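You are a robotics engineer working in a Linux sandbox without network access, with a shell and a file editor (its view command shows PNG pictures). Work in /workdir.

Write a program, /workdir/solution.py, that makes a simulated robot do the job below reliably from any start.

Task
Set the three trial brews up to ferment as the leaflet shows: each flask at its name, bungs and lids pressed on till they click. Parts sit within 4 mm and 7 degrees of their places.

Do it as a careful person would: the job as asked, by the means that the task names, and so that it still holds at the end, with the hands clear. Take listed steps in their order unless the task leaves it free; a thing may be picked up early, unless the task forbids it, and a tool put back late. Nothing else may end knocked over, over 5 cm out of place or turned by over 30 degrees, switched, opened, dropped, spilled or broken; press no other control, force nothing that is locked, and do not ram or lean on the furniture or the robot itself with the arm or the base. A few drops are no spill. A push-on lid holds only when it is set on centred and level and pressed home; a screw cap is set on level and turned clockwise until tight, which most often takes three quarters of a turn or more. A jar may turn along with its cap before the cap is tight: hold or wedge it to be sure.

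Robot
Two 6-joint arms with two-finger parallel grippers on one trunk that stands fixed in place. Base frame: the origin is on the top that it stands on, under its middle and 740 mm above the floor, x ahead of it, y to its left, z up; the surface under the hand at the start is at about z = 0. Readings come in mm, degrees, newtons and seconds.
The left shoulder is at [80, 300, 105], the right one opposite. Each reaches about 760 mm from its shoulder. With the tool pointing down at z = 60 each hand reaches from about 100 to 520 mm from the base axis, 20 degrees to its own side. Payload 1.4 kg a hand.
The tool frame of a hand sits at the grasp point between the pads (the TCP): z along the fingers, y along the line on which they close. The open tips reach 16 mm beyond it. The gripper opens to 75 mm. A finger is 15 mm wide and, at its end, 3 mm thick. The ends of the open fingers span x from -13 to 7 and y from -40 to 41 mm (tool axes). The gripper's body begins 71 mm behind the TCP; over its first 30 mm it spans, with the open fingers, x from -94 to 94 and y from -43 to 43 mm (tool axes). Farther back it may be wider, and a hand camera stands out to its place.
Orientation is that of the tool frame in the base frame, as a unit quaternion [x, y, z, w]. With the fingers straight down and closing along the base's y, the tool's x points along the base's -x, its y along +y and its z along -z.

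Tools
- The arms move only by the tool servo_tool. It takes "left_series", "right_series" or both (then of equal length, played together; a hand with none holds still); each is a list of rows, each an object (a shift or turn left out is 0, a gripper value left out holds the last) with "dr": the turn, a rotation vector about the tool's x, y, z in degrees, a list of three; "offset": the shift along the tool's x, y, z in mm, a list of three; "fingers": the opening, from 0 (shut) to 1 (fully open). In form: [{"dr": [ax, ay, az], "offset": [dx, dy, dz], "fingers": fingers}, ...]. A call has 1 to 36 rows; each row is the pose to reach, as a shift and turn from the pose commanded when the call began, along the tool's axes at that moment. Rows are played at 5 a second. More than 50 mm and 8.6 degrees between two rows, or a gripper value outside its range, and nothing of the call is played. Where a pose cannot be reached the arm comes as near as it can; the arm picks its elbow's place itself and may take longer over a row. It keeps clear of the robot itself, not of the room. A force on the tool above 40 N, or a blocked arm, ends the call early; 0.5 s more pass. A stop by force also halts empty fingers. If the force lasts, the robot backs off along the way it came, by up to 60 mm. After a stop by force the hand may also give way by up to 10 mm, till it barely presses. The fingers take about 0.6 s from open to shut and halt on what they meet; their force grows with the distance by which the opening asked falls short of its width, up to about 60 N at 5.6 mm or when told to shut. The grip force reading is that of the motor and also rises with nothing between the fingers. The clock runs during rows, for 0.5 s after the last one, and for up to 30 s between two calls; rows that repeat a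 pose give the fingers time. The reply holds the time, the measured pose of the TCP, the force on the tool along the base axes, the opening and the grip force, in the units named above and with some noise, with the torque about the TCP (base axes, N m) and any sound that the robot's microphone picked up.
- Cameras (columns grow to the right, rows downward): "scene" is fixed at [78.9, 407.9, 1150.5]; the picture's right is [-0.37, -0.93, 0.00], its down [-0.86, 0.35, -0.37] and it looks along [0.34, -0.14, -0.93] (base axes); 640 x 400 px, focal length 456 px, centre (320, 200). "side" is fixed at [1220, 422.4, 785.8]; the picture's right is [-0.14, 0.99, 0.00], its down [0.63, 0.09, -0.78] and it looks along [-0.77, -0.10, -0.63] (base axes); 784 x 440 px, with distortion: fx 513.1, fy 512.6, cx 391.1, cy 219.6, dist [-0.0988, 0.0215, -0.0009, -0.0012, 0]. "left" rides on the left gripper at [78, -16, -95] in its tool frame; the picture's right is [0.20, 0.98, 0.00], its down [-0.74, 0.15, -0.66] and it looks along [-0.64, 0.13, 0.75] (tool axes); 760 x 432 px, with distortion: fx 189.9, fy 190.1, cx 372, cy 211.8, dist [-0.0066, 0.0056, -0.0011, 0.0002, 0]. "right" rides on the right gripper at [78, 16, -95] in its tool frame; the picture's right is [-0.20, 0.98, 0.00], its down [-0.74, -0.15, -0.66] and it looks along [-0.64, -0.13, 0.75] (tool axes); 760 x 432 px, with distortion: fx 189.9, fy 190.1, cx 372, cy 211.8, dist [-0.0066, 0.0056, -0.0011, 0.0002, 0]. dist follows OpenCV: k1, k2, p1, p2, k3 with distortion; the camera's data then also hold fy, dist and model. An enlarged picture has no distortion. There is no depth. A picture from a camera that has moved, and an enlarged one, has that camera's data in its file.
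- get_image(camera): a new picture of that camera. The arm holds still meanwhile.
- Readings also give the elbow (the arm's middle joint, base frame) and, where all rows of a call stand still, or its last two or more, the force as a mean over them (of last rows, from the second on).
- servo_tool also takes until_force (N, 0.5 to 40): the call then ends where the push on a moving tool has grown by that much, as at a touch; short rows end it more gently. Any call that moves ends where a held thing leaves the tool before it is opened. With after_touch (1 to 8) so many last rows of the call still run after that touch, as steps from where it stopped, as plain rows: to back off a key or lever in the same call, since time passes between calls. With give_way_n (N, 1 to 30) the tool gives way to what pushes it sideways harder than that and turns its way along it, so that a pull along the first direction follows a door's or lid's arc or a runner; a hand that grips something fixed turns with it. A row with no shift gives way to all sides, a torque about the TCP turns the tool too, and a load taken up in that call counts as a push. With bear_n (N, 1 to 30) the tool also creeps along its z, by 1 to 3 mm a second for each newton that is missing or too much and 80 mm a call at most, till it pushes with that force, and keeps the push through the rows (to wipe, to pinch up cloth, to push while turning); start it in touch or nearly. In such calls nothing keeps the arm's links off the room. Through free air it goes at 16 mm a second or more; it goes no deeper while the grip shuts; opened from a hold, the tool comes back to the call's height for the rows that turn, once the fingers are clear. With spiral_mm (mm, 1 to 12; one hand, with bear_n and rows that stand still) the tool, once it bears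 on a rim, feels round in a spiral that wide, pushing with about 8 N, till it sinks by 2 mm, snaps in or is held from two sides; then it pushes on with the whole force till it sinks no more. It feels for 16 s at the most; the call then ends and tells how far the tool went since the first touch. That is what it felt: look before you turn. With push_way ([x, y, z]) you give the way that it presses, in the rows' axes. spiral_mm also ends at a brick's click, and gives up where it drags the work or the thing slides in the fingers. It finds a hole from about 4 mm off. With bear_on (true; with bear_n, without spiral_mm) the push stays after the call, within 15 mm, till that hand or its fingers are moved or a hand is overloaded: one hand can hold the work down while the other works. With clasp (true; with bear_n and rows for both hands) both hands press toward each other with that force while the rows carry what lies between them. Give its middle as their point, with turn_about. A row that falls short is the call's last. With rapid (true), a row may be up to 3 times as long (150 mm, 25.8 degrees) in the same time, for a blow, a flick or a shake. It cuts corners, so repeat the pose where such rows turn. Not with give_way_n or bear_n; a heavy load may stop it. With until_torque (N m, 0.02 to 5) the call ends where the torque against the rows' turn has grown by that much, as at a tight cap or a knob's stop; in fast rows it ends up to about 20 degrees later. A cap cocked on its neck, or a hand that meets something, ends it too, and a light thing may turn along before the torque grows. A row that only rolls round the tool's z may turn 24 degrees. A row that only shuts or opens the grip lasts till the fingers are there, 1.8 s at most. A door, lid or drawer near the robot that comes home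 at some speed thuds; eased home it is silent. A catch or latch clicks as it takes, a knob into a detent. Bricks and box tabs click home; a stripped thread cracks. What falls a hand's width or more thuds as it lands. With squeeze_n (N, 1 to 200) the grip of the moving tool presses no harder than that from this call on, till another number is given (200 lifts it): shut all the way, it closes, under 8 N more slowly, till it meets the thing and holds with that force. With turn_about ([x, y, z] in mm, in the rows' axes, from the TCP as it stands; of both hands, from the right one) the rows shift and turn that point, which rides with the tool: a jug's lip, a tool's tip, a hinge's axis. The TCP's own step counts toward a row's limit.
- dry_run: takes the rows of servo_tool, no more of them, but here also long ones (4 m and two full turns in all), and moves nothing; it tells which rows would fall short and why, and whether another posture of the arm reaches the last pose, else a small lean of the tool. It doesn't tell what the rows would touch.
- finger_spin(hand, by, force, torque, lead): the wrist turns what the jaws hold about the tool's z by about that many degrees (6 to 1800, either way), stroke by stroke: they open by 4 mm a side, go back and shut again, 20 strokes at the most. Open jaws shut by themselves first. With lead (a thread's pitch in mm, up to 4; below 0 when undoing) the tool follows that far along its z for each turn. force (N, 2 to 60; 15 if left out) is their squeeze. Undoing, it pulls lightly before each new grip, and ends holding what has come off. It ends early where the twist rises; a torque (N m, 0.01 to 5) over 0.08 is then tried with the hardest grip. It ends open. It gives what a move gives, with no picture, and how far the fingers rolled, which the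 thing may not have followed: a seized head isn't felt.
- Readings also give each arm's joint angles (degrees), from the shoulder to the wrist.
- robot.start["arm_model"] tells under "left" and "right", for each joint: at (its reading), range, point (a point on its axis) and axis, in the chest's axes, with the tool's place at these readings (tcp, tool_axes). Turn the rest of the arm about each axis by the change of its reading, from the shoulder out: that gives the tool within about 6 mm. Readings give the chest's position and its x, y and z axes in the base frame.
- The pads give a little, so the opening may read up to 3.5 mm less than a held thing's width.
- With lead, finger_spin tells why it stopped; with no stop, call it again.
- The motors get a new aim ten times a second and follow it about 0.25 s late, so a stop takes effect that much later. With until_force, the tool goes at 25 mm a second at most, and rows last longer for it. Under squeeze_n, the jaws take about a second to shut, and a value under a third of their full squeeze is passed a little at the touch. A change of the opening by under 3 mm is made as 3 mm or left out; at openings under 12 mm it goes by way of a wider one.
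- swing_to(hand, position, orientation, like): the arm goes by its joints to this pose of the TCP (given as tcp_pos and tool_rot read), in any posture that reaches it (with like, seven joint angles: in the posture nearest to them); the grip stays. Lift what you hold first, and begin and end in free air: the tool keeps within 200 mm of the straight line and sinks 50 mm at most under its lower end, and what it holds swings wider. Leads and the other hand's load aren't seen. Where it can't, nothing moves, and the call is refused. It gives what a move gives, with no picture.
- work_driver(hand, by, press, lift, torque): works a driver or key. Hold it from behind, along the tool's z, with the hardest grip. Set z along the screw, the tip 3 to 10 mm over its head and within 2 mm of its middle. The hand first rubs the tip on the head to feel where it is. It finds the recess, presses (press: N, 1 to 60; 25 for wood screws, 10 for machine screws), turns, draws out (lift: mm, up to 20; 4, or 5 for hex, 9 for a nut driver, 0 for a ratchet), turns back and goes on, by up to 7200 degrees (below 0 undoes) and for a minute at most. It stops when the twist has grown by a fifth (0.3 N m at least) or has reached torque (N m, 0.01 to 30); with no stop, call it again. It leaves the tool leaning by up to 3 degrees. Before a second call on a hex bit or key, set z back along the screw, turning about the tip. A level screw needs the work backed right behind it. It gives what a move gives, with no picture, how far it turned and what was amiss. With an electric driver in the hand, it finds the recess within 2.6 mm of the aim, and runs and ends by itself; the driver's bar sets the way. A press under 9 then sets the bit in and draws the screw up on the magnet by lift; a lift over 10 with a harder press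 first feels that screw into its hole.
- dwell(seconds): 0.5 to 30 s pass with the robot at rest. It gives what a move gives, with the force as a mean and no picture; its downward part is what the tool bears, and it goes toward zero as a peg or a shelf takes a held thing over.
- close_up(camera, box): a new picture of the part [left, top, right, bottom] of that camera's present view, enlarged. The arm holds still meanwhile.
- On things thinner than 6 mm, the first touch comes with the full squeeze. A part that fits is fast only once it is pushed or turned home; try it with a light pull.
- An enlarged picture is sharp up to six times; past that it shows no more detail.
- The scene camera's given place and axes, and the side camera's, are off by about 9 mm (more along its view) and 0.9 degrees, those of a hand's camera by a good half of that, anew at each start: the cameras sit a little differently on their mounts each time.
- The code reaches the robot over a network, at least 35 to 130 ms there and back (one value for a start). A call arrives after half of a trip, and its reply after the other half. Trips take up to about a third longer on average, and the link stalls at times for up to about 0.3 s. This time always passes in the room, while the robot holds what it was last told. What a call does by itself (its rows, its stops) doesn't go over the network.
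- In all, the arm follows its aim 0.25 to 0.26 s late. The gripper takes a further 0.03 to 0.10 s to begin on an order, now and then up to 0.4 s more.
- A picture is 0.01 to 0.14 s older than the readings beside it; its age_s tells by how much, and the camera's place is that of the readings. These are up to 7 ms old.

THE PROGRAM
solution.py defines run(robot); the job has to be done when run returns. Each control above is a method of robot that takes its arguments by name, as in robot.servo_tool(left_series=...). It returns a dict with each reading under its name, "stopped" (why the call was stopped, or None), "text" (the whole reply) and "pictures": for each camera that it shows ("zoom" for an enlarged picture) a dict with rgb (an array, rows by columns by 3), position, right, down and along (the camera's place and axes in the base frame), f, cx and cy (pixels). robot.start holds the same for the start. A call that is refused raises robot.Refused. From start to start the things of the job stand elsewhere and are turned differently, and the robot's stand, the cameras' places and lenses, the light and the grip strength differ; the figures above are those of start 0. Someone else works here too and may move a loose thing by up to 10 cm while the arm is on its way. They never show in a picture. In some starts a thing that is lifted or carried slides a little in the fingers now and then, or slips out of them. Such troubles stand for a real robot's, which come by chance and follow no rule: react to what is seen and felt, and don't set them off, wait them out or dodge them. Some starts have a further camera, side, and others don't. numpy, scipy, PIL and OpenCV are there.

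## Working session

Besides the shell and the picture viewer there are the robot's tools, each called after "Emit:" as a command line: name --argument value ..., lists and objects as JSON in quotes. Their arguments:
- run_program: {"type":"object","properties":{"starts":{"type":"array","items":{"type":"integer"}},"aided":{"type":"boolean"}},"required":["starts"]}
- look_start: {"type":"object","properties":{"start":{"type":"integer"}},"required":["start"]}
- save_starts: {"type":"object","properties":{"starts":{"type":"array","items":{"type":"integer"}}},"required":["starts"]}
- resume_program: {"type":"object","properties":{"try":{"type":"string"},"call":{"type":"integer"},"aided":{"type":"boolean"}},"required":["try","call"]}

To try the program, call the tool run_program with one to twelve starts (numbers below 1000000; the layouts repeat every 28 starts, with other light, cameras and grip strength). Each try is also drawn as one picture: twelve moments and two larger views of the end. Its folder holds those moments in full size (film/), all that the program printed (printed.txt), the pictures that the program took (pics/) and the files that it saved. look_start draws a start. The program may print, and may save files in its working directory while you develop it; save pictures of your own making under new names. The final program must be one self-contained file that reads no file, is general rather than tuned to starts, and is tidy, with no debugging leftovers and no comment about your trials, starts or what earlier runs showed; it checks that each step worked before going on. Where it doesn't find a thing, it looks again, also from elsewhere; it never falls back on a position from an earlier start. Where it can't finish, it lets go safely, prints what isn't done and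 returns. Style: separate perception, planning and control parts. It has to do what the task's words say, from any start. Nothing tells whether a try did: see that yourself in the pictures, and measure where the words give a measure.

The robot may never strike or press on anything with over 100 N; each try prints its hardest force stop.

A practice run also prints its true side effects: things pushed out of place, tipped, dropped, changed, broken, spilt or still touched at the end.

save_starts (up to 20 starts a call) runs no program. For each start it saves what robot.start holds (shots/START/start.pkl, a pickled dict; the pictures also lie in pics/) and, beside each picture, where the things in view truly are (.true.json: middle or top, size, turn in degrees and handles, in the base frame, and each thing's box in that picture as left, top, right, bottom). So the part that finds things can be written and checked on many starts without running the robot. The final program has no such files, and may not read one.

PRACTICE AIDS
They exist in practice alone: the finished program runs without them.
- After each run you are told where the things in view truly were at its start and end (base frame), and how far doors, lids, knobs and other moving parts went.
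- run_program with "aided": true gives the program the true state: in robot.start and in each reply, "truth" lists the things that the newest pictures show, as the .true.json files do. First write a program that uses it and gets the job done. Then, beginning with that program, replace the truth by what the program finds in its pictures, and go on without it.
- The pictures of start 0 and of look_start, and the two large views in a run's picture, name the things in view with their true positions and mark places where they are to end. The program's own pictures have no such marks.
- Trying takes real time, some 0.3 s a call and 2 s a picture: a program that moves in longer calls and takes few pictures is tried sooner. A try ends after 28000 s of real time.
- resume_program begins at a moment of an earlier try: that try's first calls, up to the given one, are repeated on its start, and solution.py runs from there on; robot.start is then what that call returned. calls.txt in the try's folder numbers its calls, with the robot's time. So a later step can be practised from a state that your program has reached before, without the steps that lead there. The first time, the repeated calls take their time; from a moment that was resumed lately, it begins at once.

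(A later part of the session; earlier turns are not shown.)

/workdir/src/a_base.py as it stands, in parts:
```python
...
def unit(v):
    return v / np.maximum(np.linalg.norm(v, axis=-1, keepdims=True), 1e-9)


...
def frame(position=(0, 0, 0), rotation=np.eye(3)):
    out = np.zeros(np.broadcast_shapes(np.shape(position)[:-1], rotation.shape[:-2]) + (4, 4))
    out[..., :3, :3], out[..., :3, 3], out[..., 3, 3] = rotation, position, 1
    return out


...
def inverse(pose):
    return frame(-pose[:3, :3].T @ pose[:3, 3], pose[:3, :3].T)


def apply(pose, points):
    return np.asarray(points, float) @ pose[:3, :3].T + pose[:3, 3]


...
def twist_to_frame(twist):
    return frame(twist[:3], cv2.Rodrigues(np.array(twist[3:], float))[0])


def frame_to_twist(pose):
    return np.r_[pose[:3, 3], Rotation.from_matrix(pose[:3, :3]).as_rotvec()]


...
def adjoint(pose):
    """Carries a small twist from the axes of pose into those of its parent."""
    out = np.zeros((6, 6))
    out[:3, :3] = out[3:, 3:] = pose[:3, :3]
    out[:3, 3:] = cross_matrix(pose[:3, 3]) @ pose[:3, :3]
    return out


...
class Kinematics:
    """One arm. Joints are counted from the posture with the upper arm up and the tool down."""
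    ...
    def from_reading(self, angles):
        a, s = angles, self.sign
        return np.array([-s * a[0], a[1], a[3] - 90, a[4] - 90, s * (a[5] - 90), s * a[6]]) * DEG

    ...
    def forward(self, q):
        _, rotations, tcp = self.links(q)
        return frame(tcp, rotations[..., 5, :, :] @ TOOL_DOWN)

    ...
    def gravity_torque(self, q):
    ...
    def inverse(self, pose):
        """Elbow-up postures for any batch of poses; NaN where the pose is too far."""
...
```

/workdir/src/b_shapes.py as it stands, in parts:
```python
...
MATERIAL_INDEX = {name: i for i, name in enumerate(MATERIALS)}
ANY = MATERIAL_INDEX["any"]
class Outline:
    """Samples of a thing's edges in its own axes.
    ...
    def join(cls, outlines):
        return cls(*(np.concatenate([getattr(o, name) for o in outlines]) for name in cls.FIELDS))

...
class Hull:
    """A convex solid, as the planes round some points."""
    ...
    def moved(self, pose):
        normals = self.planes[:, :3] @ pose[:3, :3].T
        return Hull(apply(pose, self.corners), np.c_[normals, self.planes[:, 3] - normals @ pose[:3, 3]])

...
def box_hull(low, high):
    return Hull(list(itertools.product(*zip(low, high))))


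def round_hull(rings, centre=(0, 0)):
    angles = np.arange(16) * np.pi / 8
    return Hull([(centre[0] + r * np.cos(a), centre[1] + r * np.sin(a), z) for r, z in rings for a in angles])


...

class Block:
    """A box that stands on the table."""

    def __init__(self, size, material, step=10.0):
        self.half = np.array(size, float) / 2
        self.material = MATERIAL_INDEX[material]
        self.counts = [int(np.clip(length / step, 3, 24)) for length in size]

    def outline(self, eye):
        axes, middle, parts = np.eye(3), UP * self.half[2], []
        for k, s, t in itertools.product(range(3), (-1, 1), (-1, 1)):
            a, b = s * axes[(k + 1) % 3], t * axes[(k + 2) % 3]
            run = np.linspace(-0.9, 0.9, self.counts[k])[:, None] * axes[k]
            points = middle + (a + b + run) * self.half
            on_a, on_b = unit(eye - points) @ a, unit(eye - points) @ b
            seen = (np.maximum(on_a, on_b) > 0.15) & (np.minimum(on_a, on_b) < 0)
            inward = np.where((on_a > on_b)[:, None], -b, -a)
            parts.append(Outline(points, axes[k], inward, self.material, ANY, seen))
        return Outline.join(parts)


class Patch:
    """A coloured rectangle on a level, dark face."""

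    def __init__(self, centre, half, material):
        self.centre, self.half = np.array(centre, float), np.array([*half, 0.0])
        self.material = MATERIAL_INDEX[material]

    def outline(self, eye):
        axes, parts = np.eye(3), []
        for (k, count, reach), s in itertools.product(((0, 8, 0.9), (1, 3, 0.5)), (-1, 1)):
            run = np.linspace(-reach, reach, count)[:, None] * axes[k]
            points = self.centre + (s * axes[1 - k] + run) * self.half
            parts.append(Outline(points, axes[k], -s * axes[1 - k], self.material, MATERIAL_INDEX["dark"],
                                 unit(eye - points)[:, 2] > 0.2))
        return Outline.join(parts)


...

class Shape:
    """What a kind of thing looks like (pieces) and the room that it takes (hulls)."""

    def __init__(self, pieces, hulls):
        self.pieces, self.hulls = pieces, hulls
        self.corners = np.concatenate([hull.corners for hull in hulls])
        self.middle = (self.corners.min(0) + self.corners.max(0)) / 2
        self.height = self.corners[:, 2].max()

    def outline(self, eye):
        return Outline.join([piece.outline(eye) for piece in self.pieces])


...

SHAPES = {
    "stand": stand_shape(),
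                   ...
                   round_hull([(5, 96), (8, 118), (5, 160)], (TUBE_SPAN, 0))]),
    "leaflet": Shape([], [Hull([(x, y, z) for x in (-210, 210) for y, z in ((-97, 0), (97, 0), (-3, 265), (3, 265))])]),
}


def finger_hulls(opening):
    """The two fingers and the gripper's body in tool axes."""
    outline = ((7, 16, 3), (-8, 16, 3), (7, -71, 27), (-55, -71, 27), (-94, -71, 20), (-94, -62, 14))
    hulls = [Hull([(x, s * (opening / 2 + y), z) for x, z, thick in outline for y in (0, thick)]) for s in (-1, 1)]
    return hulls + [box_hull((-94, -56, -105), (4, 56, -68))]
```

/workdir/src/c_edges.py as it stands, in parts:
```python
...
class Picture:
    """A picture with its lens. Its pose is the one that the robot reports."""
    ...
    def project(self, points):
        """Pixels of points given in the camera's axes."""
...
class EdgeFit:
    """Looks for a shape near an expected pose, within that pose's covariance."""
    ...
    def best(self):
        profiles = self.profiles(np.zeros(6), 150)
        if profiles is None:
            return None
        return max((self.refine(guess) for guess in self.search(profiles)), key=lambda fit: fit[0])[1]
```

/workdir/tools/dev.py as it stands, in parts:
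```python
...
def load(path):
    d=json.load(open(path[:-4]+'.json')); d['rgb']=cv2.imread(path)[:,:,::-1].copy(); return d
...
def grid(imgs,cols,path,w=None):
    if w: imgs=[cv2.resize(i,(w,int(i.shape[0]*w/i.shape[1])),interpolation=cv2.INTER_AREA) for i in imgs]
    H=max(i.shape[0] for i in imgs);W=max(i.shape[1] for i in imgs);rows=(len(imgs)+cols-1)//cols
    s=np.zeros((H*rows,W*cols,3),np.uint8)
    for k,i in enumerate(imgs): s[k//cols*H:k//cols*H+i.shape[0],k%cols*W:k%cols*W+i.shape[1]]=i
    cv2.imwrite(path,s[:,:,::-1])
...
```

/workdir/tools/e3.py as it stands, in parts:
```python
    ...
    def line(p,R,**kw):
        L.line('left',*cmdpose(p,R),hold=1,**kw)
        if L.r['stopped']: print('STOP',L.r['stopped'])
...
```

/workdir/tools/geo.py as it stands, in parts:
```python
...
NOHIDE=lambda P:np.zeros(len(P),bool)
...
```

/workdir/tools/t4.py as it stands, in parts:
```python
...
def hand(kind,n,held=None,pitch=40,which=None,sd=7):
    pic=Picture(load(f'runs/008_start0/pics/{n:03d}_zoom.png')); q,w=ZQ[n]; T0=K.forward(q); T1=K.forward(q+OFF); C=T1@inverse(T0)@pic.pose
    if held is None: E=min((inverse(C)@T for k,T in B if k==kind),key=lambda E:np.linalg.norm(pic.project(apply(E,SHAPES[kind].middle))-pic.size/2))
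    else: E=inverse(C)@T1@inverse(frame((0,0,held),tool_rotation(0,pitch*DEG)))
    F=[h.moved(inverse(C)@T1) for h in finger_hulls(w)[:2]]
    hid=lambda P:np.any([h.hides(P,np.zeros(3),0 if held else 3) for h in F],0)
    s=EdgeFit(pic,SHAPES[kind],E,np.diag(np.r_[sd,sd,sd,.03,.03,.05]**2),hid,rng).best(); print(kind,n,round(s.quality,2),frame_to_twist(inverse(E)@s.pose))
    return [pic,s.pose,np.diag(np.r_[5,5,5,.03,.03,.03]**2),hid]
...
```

View /workdir/out/a.png

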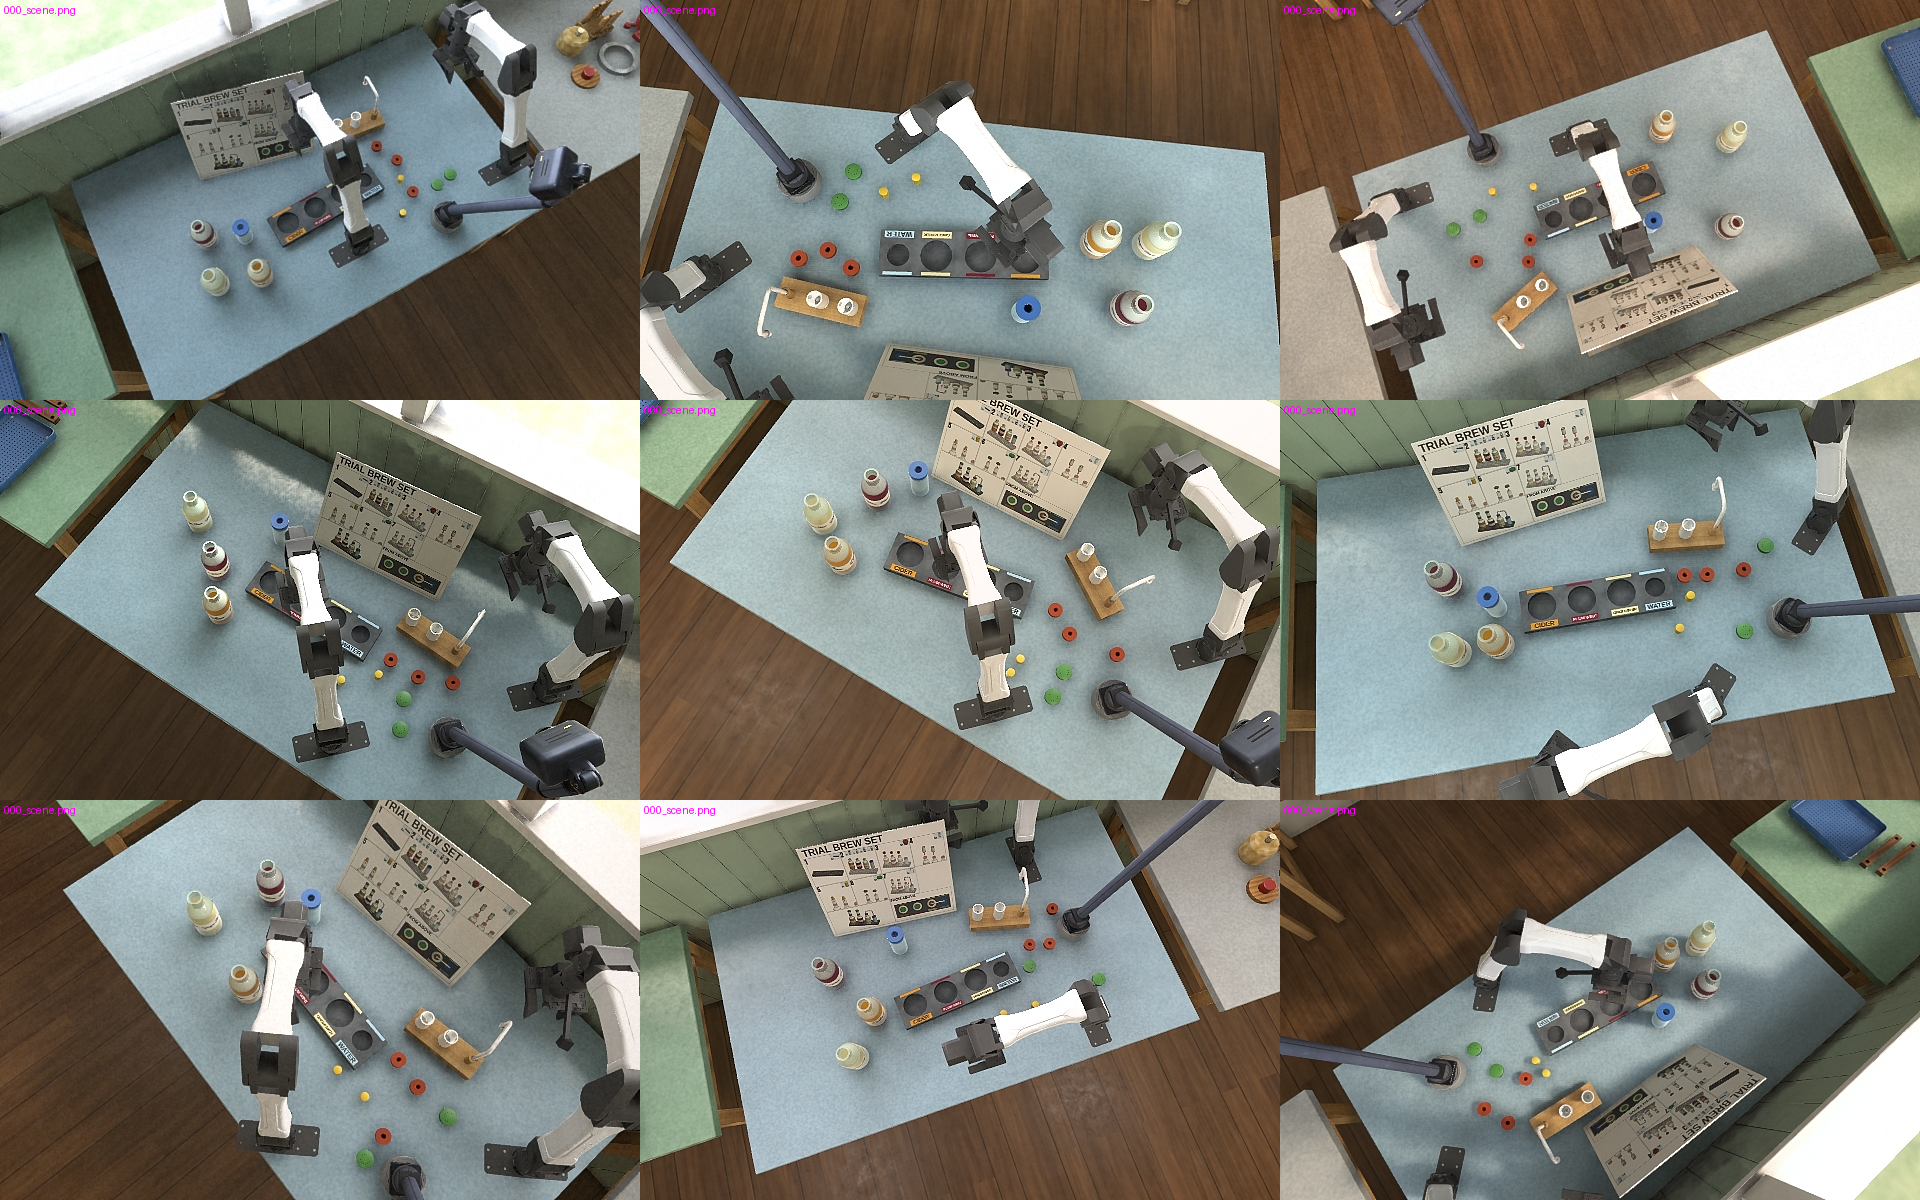

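```bash
cd /workdir; cat > tools/t6.py <<'E'
exec(open('/workdir/tools/dev.py').read())
K=Kinematics('left'); ims=[]
LOG=pickle.load(open('runs/007_start0/log.pkl','rb')); Z=[]
for e in LOG:
    if 'left_joint angles' in e['r']: q=K.from_reading(e['r']['left_joint angles']); w=e['r']['left_width']
    if e['name']=='close_up' and e['kw']['camera']=='left': Z.append((q,w))
for n,(q,w) in zip((110,113,115),Z):
    pic=Picture(load(f'runs/007_start0/pics/{n:03d}_zoom.png')); E=inverse(pic.pose)@K.forward(q); print(w,pic.focal)
    img=(255*(pic.rgb/255)**.6).astype(np.uint8).copy()
    for h in finger_hulls(w)[:2]:
        for u in pic.project(apply(E,h.corners)): cv2.circle(img,tuple(int(x) for x in u),3,(255,0,255),-1)
    ims.append(img)
pic=Picture(load('runs/007_start0/pics/055_left.png')); E=inverse(pic.pose)@K.forward(q); ims.append((255*(pic.rgb/255)**.6).astype(np.uint8))
grid(ims,2,'out/a.png')
for e in LOG[-12:]:
    if 'left_joint angles' in e['r']:
        p,R=e['cmd']['left']; print(e['tag'],e['name'],(np.array(e['r']['left_tcp_pos'])-p).round(1),e['r']['left_force'],e['r']['stopped'])
E
python3 tools/t6.py; grep -i -E "push|press" runs/006_start0/printed.txt runs/007_start0/printed.txt | cut -c1-260 | head -20
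```

```text
75.0 [654.2 654.2]
38.1 [654.2 654.2]
0.0 [1178.2 1178.2]
None servo_tool [0.1 0.5 0.1] [3.8, 1.3, 1.2] None
press servo_tool [1.1 0.6 3.7] [-0.3, -0.7, 1.8] None
press servo_tool [0.2 0.2 3.5] [0.4, 0.1, 1.4] None
press servo_tool [1.1 0.8 4.1] [0.2, -0.1, 1.7] None
press servo_tool [1.4 1.  6.6] [-2.6, -1.1, 6.9] None
press servo_tool [ 1.4  1.1 11.1] [-2.9, -1.7, 12.3] None
press servo_tool [ 1.3  0.8 15.6] [-5.2, -1.9, 16.5] None
press servo_tool [ 1.2  0.8 20.1] [-10.7, -4.5, 22.2] None
press servo_tool [ 0.2  0.5 22. ] [-11.2, -2.9, 24.0] None
press servo_tool [-0.1  1.  26.5] [-14.0, -5.7, 31.1] None
press servo_tool [-0.8  2.3 36.5] [-2.8, -0.2, 2.7] stopped in row 3 (left hand): the force on the tool passed its limit at 44 N (the readings are from after the stop); the commanded pose is now the measured one
```

View /workdir/out/a.png

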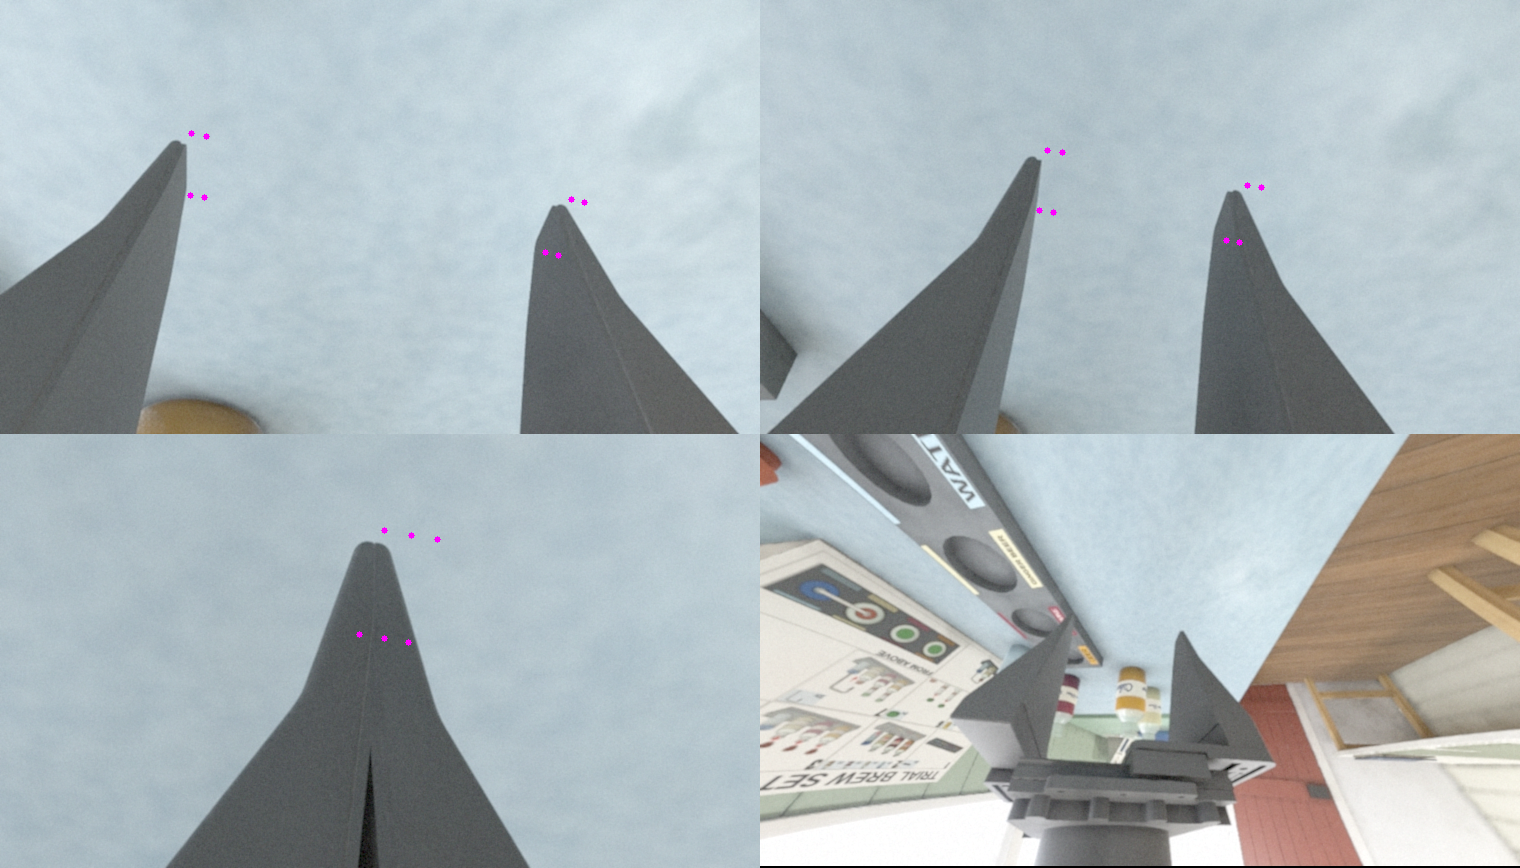

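```bash
cd /workdir; cat > tools/t7.py <<'E'
exec(open('/workdir/tools/dev.py').read())
from scipy.optimize import least_squares
K=Kinematics('left'); LOG=pickle.load(open('runs/007_start0/log.pkl','rb')); Z=[]
for e in LOG:
    if 'left_joint angles' in e['r']: q=K.from_reading(e['r']['left_joint angles']); w=e['r']['left_width']
    if e['name']=='close_up' and e['kw']['camera']=='left': Z.append((q,w))
V=[]
for n,(q,w) in zip((110,113,115),Z):
    pic=Picture(load(f'runs/007_start0/pics/{n:03d}_zoom.png')); g=cv2.resize(cv2.GaussianBlur(pic.rgb[...,2],(0,0),1),None,fx=3,fy=3,interpolation=cv2.INTER_CUBIC)
    c=np.concatenate(cv2.findContours((g<125).astype(np.uint8),cv2.RETR_EXTERNAL,cv2.CHAIN_APPROX_NONE)[0])[::6,0]; c=(c+.5)/3-.5
    c=c[(c>3).all(1)&(c[:,1]<390)]; V.append((pic,inverse(pic.pose)@K.forward(q),w,c))
    print(inverse(V[-1][1])[:3,3])
# outer: tip, kink, far ; inner: tip, corner, far
X0=np.array([[7,3,15],[7,8,-7],[7,22,-35],[5,0,16],[-6,0,16],[-13,0,0],[-28,0,-22]],float)
def segs(X,w,s):
    P=X*[1,s,1]+[0,s*w/2,0]; return [(P[0],P[1]),(P[1],P[2]),(P[3],P[4]),(P[4],P[5]),(P[5],P[6]),(P[3],P[0])]
def res(x,draw=False):
    X=X0+x[6:].reshape(-1,3); r=[]; ims=[]
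    for pic,E,w,c in V:
        E=E@twist_to_frame(x[:6]); D=[]; img=(255*(pic.rgb/255)**.6).astype(np.uint8).copy()
        for s in (-1,1):
            for a,b in segs(X,w,s):
                a,b=pic.project(apply(E,[a,b])); t=np.clip((c-a)@(b-a)/((b-a)@(b-a)),0,1); D.append(np.linalg.norm(c-a-t[:,None]*(b-a),axis=1))
                cv2.line(img,tuple((a*16).astype(int).tolist()),tuple((b*16).astype(int).tolist()),(255,0,255),1,cv2.LINE_AA,4)
        r.append(np.min(D,0)); ims.append(img)
    if draw: grid(ims[:2],2,'out/a.png'); print(X,x[:6],[np.median(a) for a in r])
    sd=np.array([[.1,2,1],[4,3,5],[6,6,6],[2,.2,.1],[2,.2,.1],[.5,.2,3],[8,.2,8]])
    return np.r_[np.concatenate(r),x[:6]/np.r_[3,3,3,.004,.004,.004],x[6:]/sd.ravel()]
x=np.zeros(6+X0.size); x[1]=-4
for f in (8,3,1): x=least_squares(res,x,loss='cauchy',f_scale=f,x_scale='jac').x
res(x,True)
E
python3 tools/t7.py
```

```text
[ 78.25 -16.9  -94.87]
[ 78.3  -17.02 -94.95]
[ 78.24 -17.19 -94.83]
[[  7.     1.76  15.35]
 [  7.74   6.45 -12.46]
 [ 10.37  19.92 -47.88]
 [  6.7   -0.32  15.98]
 [ -4.77  -0.19  16.02]
 [-16.96  -0.11   3.14]
 [-31.89   0.74 -13.66]] [-0.42 -4.19 -1.58 -0.01  0.   -0.02] [np.float64(0.3259407734448474), np.float64(0.5951914956022644), np.float64(0.2491058109887868)]
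```

View /workdir/out/a.png

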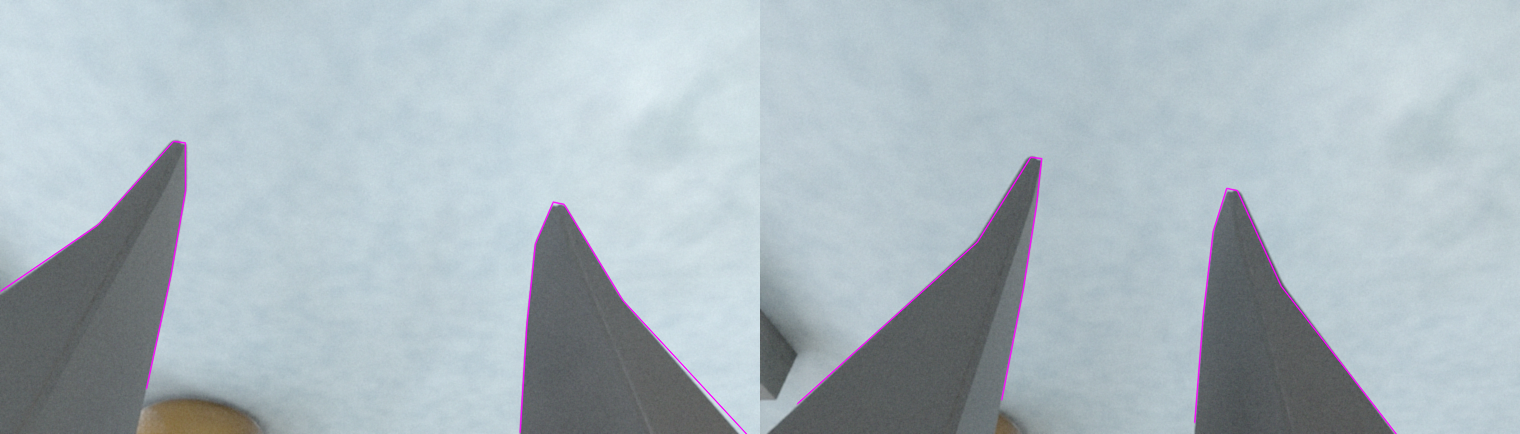

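```bash
cd /workdir; python3 - <<'E'
s=open('src/b_shapes.py').read()
a=s.index('class Block:'); b=s.index('class Patch:')
s=s[:a]+'''class Block:
    """A box that stands on the table; its top may be narrower in y than its foot."""

    def __init__(self, size, material, top_width=None):
        length, width, height = size
        corners = np.array([(x * length / 2, y * wide / 2, z) for x in (-1, 1) for y in (-1, 1)
                            for z, wide in ((0, width), (height, top_width or width))])
        self.hull = Hull(corners)
        self.material = MATERIAL_INDEX[material]
        on_face = np.abs(corners @ self.hull.planes[:, :3].T + self.hull.planes[:, 3]) < 0.05
        self.edges = [(corners[i], corners[j], self.hull.planes[on_face[i] & on_face[j], :3])
                      for i, j in itertools.combinations(range(8), 2) if (on_face[i] & on_face[j]).sum() == 2]

    def outline(self, eye):
        parts = []
        for start, end, normals in self.edges:
            count = int(np.clip(np.linalg.norm(end - start) / 10, 3, 24))
            points, tangent = start + np.linspace(0.05, 0.95, count)[:, None] * (end - start), unit(end - start)
            facing = unit(eye - points) @ normals.T
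            inward = np.cross(normals, tangent)
            inward *= -np.sign((inward * normals[::-1]).sum(1))[:, None]
            seen = (facing.max(1) > 0.15) & (facing.min(1) < 0)
            parts.append(Outline(points, tangent, inward[facing.argmax(1)], self.material, ANY, seen))
        return Outline.join(parts)


'''+s[b:]
s=s.replace('''class Shape:
''','''class Stroke:
    """A line that is an edge from wherever it is seen."""

    def __init__(self, corners, inward, material):
        self.corners, self.inward, self.material = np.array(corners, float), inward, MATERIAL_INDEX[material]

    def outline(self, eye):
        return Outline.join([Outline(a + np.linspace(0.12, 0.88, 9)[:, None] * (b - a), unit(b - a), self.inward,
                                     self.material, ANY, True) for a, b in itertools.pairwise(self.corners)])


class Shape:
''')
s=s.replace('''    "leaflet": Shape([], [Hull([(x, y, z) for x in (-210, 210) for y, z in ((-97, 0), (97, 0), (-3, 265), (3, 265))])]),
''','''    "leaflet": leaflet_shape(),
''')
s=s.replace('''SHAPES = {''','''def leaflet_shape():
    card = Block((420, 193, 265), "paper", top_width=6)
    return Shape([card], [card.hull])


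SHAPES = {''')
s+='''def open_fingers_shape():
    """The open fingers' edges as the hand's own camera sees them."""
    outer = np.array([(7, 39.3, 15.4), (7.7, 43.9, -12.5), (9.5, 53, -36)])
    inner = np.array([(6.7, 37.2, 16), (-4.8, 37.3, 16), (-17, 37.4, 3.1), (-32, 38.2, -13.7)])
    strokes = [Stroke(line * (1, s, 1), (0, s * way, 0), "dark") for line, way in ((outer, -1), (inner, 1))
               for s in (-1, 1)]
    return Shape(strokes, [box_hull((-32, -53, -36), (10, 53, 16))])


'''
open('src/b_shapes.py','w').write(s)
E
python3 --version
cat > src/d_world.py <<'E'
# ======================================================================================
# PERCEPTION: what is known about arms, cameras and things, and how well
# ======================================================================================

def spread(shift, angle_deg):
    """Six standard deviations of a pose; each argument is one number or three."""
    return np.r_[np.broadcast_to(shift, 3), np.broadcast_to(angle_deg, 3) * DEG]


class Body:
    """A thing or a camera, with its pose in the axes of its parent (None is the base)."""

    def __init__(self, kind, local, parent=None):
        self.kind, self.local, self.parent = kind, local, parent
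        self.shape = SHAPES.get(kind)
        self.block = None

    @property
    def pose(self):
        return self.local if self.parent is None else self.parent.pose @ self.local

    def hulls(self):
        pose = self.pose
        return [hull.moved(pose) for hull in self.shape.hulls]

    def jacobian(self, size):
        """How the errors in the filter move this body, in its own axes."""
        out = np.zeros((6, size))
        if self.parent is not None:
            out += adjoint(inverse(self.local)) @ self.parent.jacobian(size)
        out[:, self.block] += np.eye(6)
        return out

    def correct(self, step):
        self.local = self.local @ twist_to_frame(step)


class Hand:
    """Where a tool truly is: each joint departs from its reading by an offset, by flex under
    torque, by play that the torque takes up, and by a wobble that changes as the arm moves."""

    DOUBT = np.array([[2, 2, 2, 3, 2, 2], [0.01, 0.15, 0.15, 0.6, 0.6, 0.6], [0.01, 0.3, 0.3, 0.4, 0.4, 0.4],
                      [0.25, 0.15, 0.15, 0.25, 0.4, 0.4]]) * DEG
    parent = None

    def __init__(self, side):
        self.side, self.kinematics = side, Kinematics(side)
        self.errors = np.zeros_like(self.DOUBT)
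        self.read = np.zeros(6)
        self.opening = 75.0
        self.weight = 0.0
        self.block = None

    def causes(self, q):
        torque = self.kinematics.gravity_torque(q) - 1e-3 * self.weight * self.kinematics.jacobian(q)[2]
        return np.array([np.ones(6), torque, np.tanh(torque / 0.1), np.ones(6)])

    def departure(self, q):
        return (self.causes(q) * self.errors).sum(0)

    @property
    def posture(self):
        return self.read + self.departure(self.read)

    @property
    def pose(self):
        return self.kinematics.forward(self.posture)

    def jacobian(self, size):
        own_axes = np.kron(np.eye(2), self.pose[:3, :3].T) @ self.kinematics.jacobian(self.posture)
        out = np.zeros((6, size))
        out[:, self.block] = np.hstack([own_axes * cause for cause in self.causes(self.read)])
        return out

    def correct(self, step):
        self.errors += step.reshape(self.errors.shape)


class World:
    """A Kalman filter over all bodies and hands."""

    def __init__(self):
        self.covariance = np.zeros((0, 0))
        self.members, self.things = [], []
        self.hands = {side: self.add(Hand(side), Hand.DOUBT.ravel()) for side in ("left", "right")}

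    def add(self, member, sigmas):
        size = len(self.covariance)
        member.block = slice(size, size + len(sigmas))
        self.covariance = np.pad(self.covariance, (0, len(sigmas)))
        self.members.append(member)
        self.loosen(member, sigmas)
        return member

    def all(self, *kinds):
        return [thing for thing in self.things if thing.kind in kinds]

    def one(self, kind):
        return self.all(kind)[0]

    def loosen(self, member, sigmas):
        self.covariance[member.block, member.block] += np.diag(np.square(sigmas))

    def reset(self, body, local, parent, sigmas):
        """Forgets where a body was."""
        body.local, body.parent = local, parent
        self.covariance[body.block, :] = self.covariance[:, body.block] = 0
        self.loosen(body, sigmas)

    def relation(self, body, reference):
        """The body's pose in the axes of reference, and how the filter's errors move it."""
        size = len(self.covariance)
        if reference is None:
            return body.pose, body.jacobian(size)
        pose = inverse(reference.pose) @ body.pose
        return pose, body.jacobian(size) - adjoint(inverse(pose)) @ reference.jacobian(size)

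    def doubt(self, body, reference):
        """The covariance of the body's pose relative to reference, in the body's axes."""
        jacobian = self.relation(body, reference)[1]
        return jacobian @ self.covariance @ jacobian.T

    def attach(self, body, parent):
        """From now on the body moves with parent."""
        change = np.eye(len(self.covariance))
        body.local, change[body.block] = self.relation(body, parent)
        body.parent = parent
        self.covariance = change @ self.covariance @ change.T

    def set_posture(self, hand, read):
        """Takes a new reading; the wobble is forgotten as far as the joints have moved."""
        travel = np.abs(read - hand.read)
        keep = np.exp(-(travel + 0.3 * travel.max()) / (5 * DEG))
        rows = np.arange(hand.block.stop - 6, hand.block.stop)
        hand.read = read
        hand.errors[-1] *= keep
        self.covariance[rows, :] *= keep[:, None]
        self.covariance[:, rows] *= keep
        self.covariance[rows, rows] += (1 - keep ** 2) * Hand.DOUBT[-1] ** 2

    def observe(self, body, reference, pose, information, twist=np.zeros(6), limit=np.inf):
        """Takes in that the body lies at pose (moved by twist) in the axes of reference.

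        Refuses, and gives False, if that is more than limit standard deviations from what is known.
        """
        values, vectors = np.linalg.eigh((information + information.T) / 2)
        whiten = (vectors * np.sqrt(np.maximum(values, 0))).T
        total = np.zeros(len(self.covariance))
        for turn_number in range(3):
            believed, jacobian = self.relation(body, reference)
            miss = whiten @ (twist - frame_to_twist(inverse(pose) @ believed))
            effect = whiten @ jacobian
            weight = np.linalg.inv(effect @ self.covariance @ effect.T + np.eye(6))
            if turn_number == 0 and miss @ weight @ miss > limit ** 2:
                return False
            gain = self.covariance @ effect.T @ weight
            step = gain @ (miss + effect @ total) - total
            total += step
            for member in self.members:
                member.correct(step[member.block])
        self.covariance -= gain @ effect @ self.covariance
        self.covariance = (self.covariance + self.covariance.T) / 2
        return True

    def constrain(self, body, reference, pose, sigmas):
        self.observe(body, reference, pose, np.diag(1 / np.square(sigmas)))


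E
cat > tools/t8.py <<'E'
exec(open('/workdir/tools/geo.py').read())
sys.path.insert(0,'/workdir/tools'); from truth import start
rng=np.random.default_rng(0); F=open_fingers_shape(); V=[]; T=[]; ims=[]
for s in range(28):
    st=start(s)
    for side in ('left','right'):
        K=Kinematics(side); pic=Picture(st['pictures'][side]); E=inverse(pic.pose)@K.forward(K.from_reading(st[side+'_joint angles']))
        A=adjoint(inverse(E)); C=A@np.diag(spread(3.5,.5)**2)@A.T
        g=EdgeFit(pic,F,E,C,NOHIDE,rng).best(); d=frame_to_twist(inverse(E)@g.pose@twist_to_frame(g.twist*0))
        T.append(np.r_[g.quality,d[:3],np.degrees(d[3:]),inverse(E)[:3,3]*[1,K.sign,1]])
        if g.quality>.5: V.append([pic,g.pose,C,NOHIDE])
T=np.array(T); print(T[:,0].round(2)); ok=T[:,0]>.5
for k in (0,1): t=T[k::2]; t=t[t[:,0]>.5]; print(len(t),t.mean(0),t.std(0))
E
python3 tools/t8.py
```

```text
Python 3.13.15
[0.85 0.9  0.78 0.36 0.77 0.5  0.87 0.71 0.88 0.8  0.8  0.76 0.81 0.83 0.48 0.56 0.81 0.8  0.58 0.87 0.83 0.76 0.85 0.82 0.75 0.7  0.77 0.63 0.76 0.63 0.73 0.85 0.86 0.79 0.82
 0.68 0.84 0.82 0.6  0.77 0.89 0.83 0.8  0.88 0.64 0.77 0.73 0.74 0.59 0.74 0.75 0.83 0.89 0.83 0.9  0.69]
27 [  0.78   0.31  -0.47  -2.16  -0.37   0.79  -0.36  77.69 -15.98 -94.77] [0.09 4.67 3.35 4.84 0.42 0.3  0.29 0.78 0.99 0.44]
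26 [  0.77  -0.84   0.55  -0.67   0.34   0.77   0.26  77.85 -16.05 -94.33] [0.08 4.97 2.83 4.31 0.29 0.21 0.23 0.61 0.71 0.24]
```

```bash
cd /workdir; python3 - <<'E'
s=open('src/b_shapes.py').read()
a=s.index('def finger_hulls')
s=s[:a]+'''# ======================================================================================
# MODEL: the room that the robot takes
# ======================================================================================

def open_fingers_shape():
    """The open fingers' edges as the hand's own camera sees them."""
    outer = np.array([(7, 39.3, 15.4), (7.3, 43.9, -12.5), (8.8, 53, -36)])
    inner = np.array([(6.7, 37.2, 16), (-4.8, 37.3, 16.2), (-17.2, 37.4, 3.4), (-32.4, 38.2, -13.2)])
    strokes = [Stroke(line * (1, s, 1), (0, s * way, 0), "dark") for line, way in ((outer, -1), (inner, 1))
               for s in (-1, 1)]
    return Shape(strokes, [box_hull((-32, -53, -36), (10, 53, 16))])


# A finger in tool axes as (x, thickness, z): its tip, and the rest up to the gripper's body.
FINGER_PARTS = (((7, 2.5, 16), (-6, 2.5, 16), (7, 6.5, -12), (-32, 4, -12)),
                ((7, 6.5, -12), (-32, 4, -12), (7, 28, -68), (-50, 28, -68), (-94, 20, -68), (-94, 14, -62)))
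FINGER_HULLS = [(s, Hull([(x, s * y, z) for x, thick, z in part for y in (0, thick)]))
                for s in (-1, 1) for part in FINGER_PARTS]
GRIPPER_BODY = box_hull((-94, -56, -105), (6, 56, -68))
LINK_BALLS = ([(1, (0, 0, z), 46) for z in range(44, 265, 44)]
              + [(2, (x, 0, min(x, 60)), 42) for x in range(35, 246, 35)]
              + [(3, (0, 0, z), 48) for z in (-10, -45, -74)] + [(5, (0, 0, z), 42) for z in (-25, -50)])
FIXTURES = [round_hull([(50, 0), (50, 25), (38, 80)]), round_hull([(24, 80), (24, 900)])]


def finger_hulls(opening):
    return [hull.moved(frame((0, s * opening / 2, 0))) for s, hull in FINGER_HULLS]


def camera_balls(kinematics):
    """The hand camera and its stick in tool axes, as x, y, z and radius."""
    y = -18 * kinematics.sign
    return np.array([(86, y, -105, 18)] + [(x, y * (x + 44) / 130, -118 + 0.15 * x, 9) for x in (10, 25, 40, 55, 70)])


def link_balls(kinematics, q):
    """The arm's links as x, y, z and radius, for any batch of postures."""
    origins, rotations, _ = kinematics.links(q)
    links, centres, radii = (np.array(column) for column in zip(*LINK_BALLS))
    centres = origins[..., links, :] + np.einsum("...nij,nj->...ni", rotations[..., links, :, :], centres)
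    return np.concatenate([centres, np.broadcast_to(radii[:, None], centres.shape[:-1] + (1,))], -1)


def foot_hulls(kinematics):
    """The plate and the column that an arm stands on."""
    x, y, _ = kinematics.base
    return [box_hull((x - 38, y - 100, 0), (x + 38, y + 100, 22)), round_hull([(52, 0), (60, 140)], (x, y))]


'''
open('src/b_shapes.py','w').write(s)
E
cat > tools/t9.py <<'E'
exec(open('/workdir/tools/dev.py').read())
sys.path.insert(0,'/workdir/tools'); from truth import start
FIX=pickle.load(open('out/fix0.pkl','rb')); ims=[]
OFF=np.radians([1.3,-0.2,0.95,3.1,-0.1,0.3])
for s,cam in ((0,'side'),(0,'scene'),(1,'side'),(27,'side')):
    st=start(s); pic=Picture(st['pictures'][cam]); C=inverse((FIX[cam] if s==0 else np.eye(4))@pic.pose); sc=2
    img=cv2.resize((255*(pic.rgb/255)**.7).astype(np.uint8),None,fx=sc,fy=sc,interpolation=cv2.INTER_CUBIC)
    def circ(b,col):
        for x in b:
            p=apply(C,x[:3]); cv2.circle(img,tuple(((pic.project(p)+.5)*sc).astype(int).tolist()),int(x[3]*pic.focal[0]/p[2]*sc),col,1,cv2.LINE_AA)
    def hull(h,col): cv2.polylines(img,[cv2.convexHull(((pic.project(apply(C,h.corners))+.5)*sc).astype(np.int32))],True,col,1,cv2.LINE_AA)
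    for side in ('left','right'):
        K=Kinematics(side); q=K.from_reading(st[side+'_joint angles'])+(OFF if s==0 and side=='left' else 0); T=K.forward(q)
        circ(link_balls(K,q),(255,0,255)); b=camera_balls(K); b[:,:3]=apply(T,b[:,:3]); circ(b,(0,255,0))
        for h in finger_hulls(75)+[GRIPPER_BODY]: hull(h.moved(T),(255,255,0))
        for h in foot_hulls(K): hull(h,(255,0,0))
    for h in FIXTURES: hull(h,(255,0,0))
    u=pic.project(apply(C,[[230,0,150]]))[0]*sc; x0=int(np.clip(u[0]-480,0,img.shape[1]-960)); y0=int(np.clip(u[1]-280,0,img.shape[0]-560))
    ims.append(img[y0:y0+560,x0:x0+960])
grid(ims,2,'out/a.png')
E
python3 tools/t9.py
```

```text
(no output)
```

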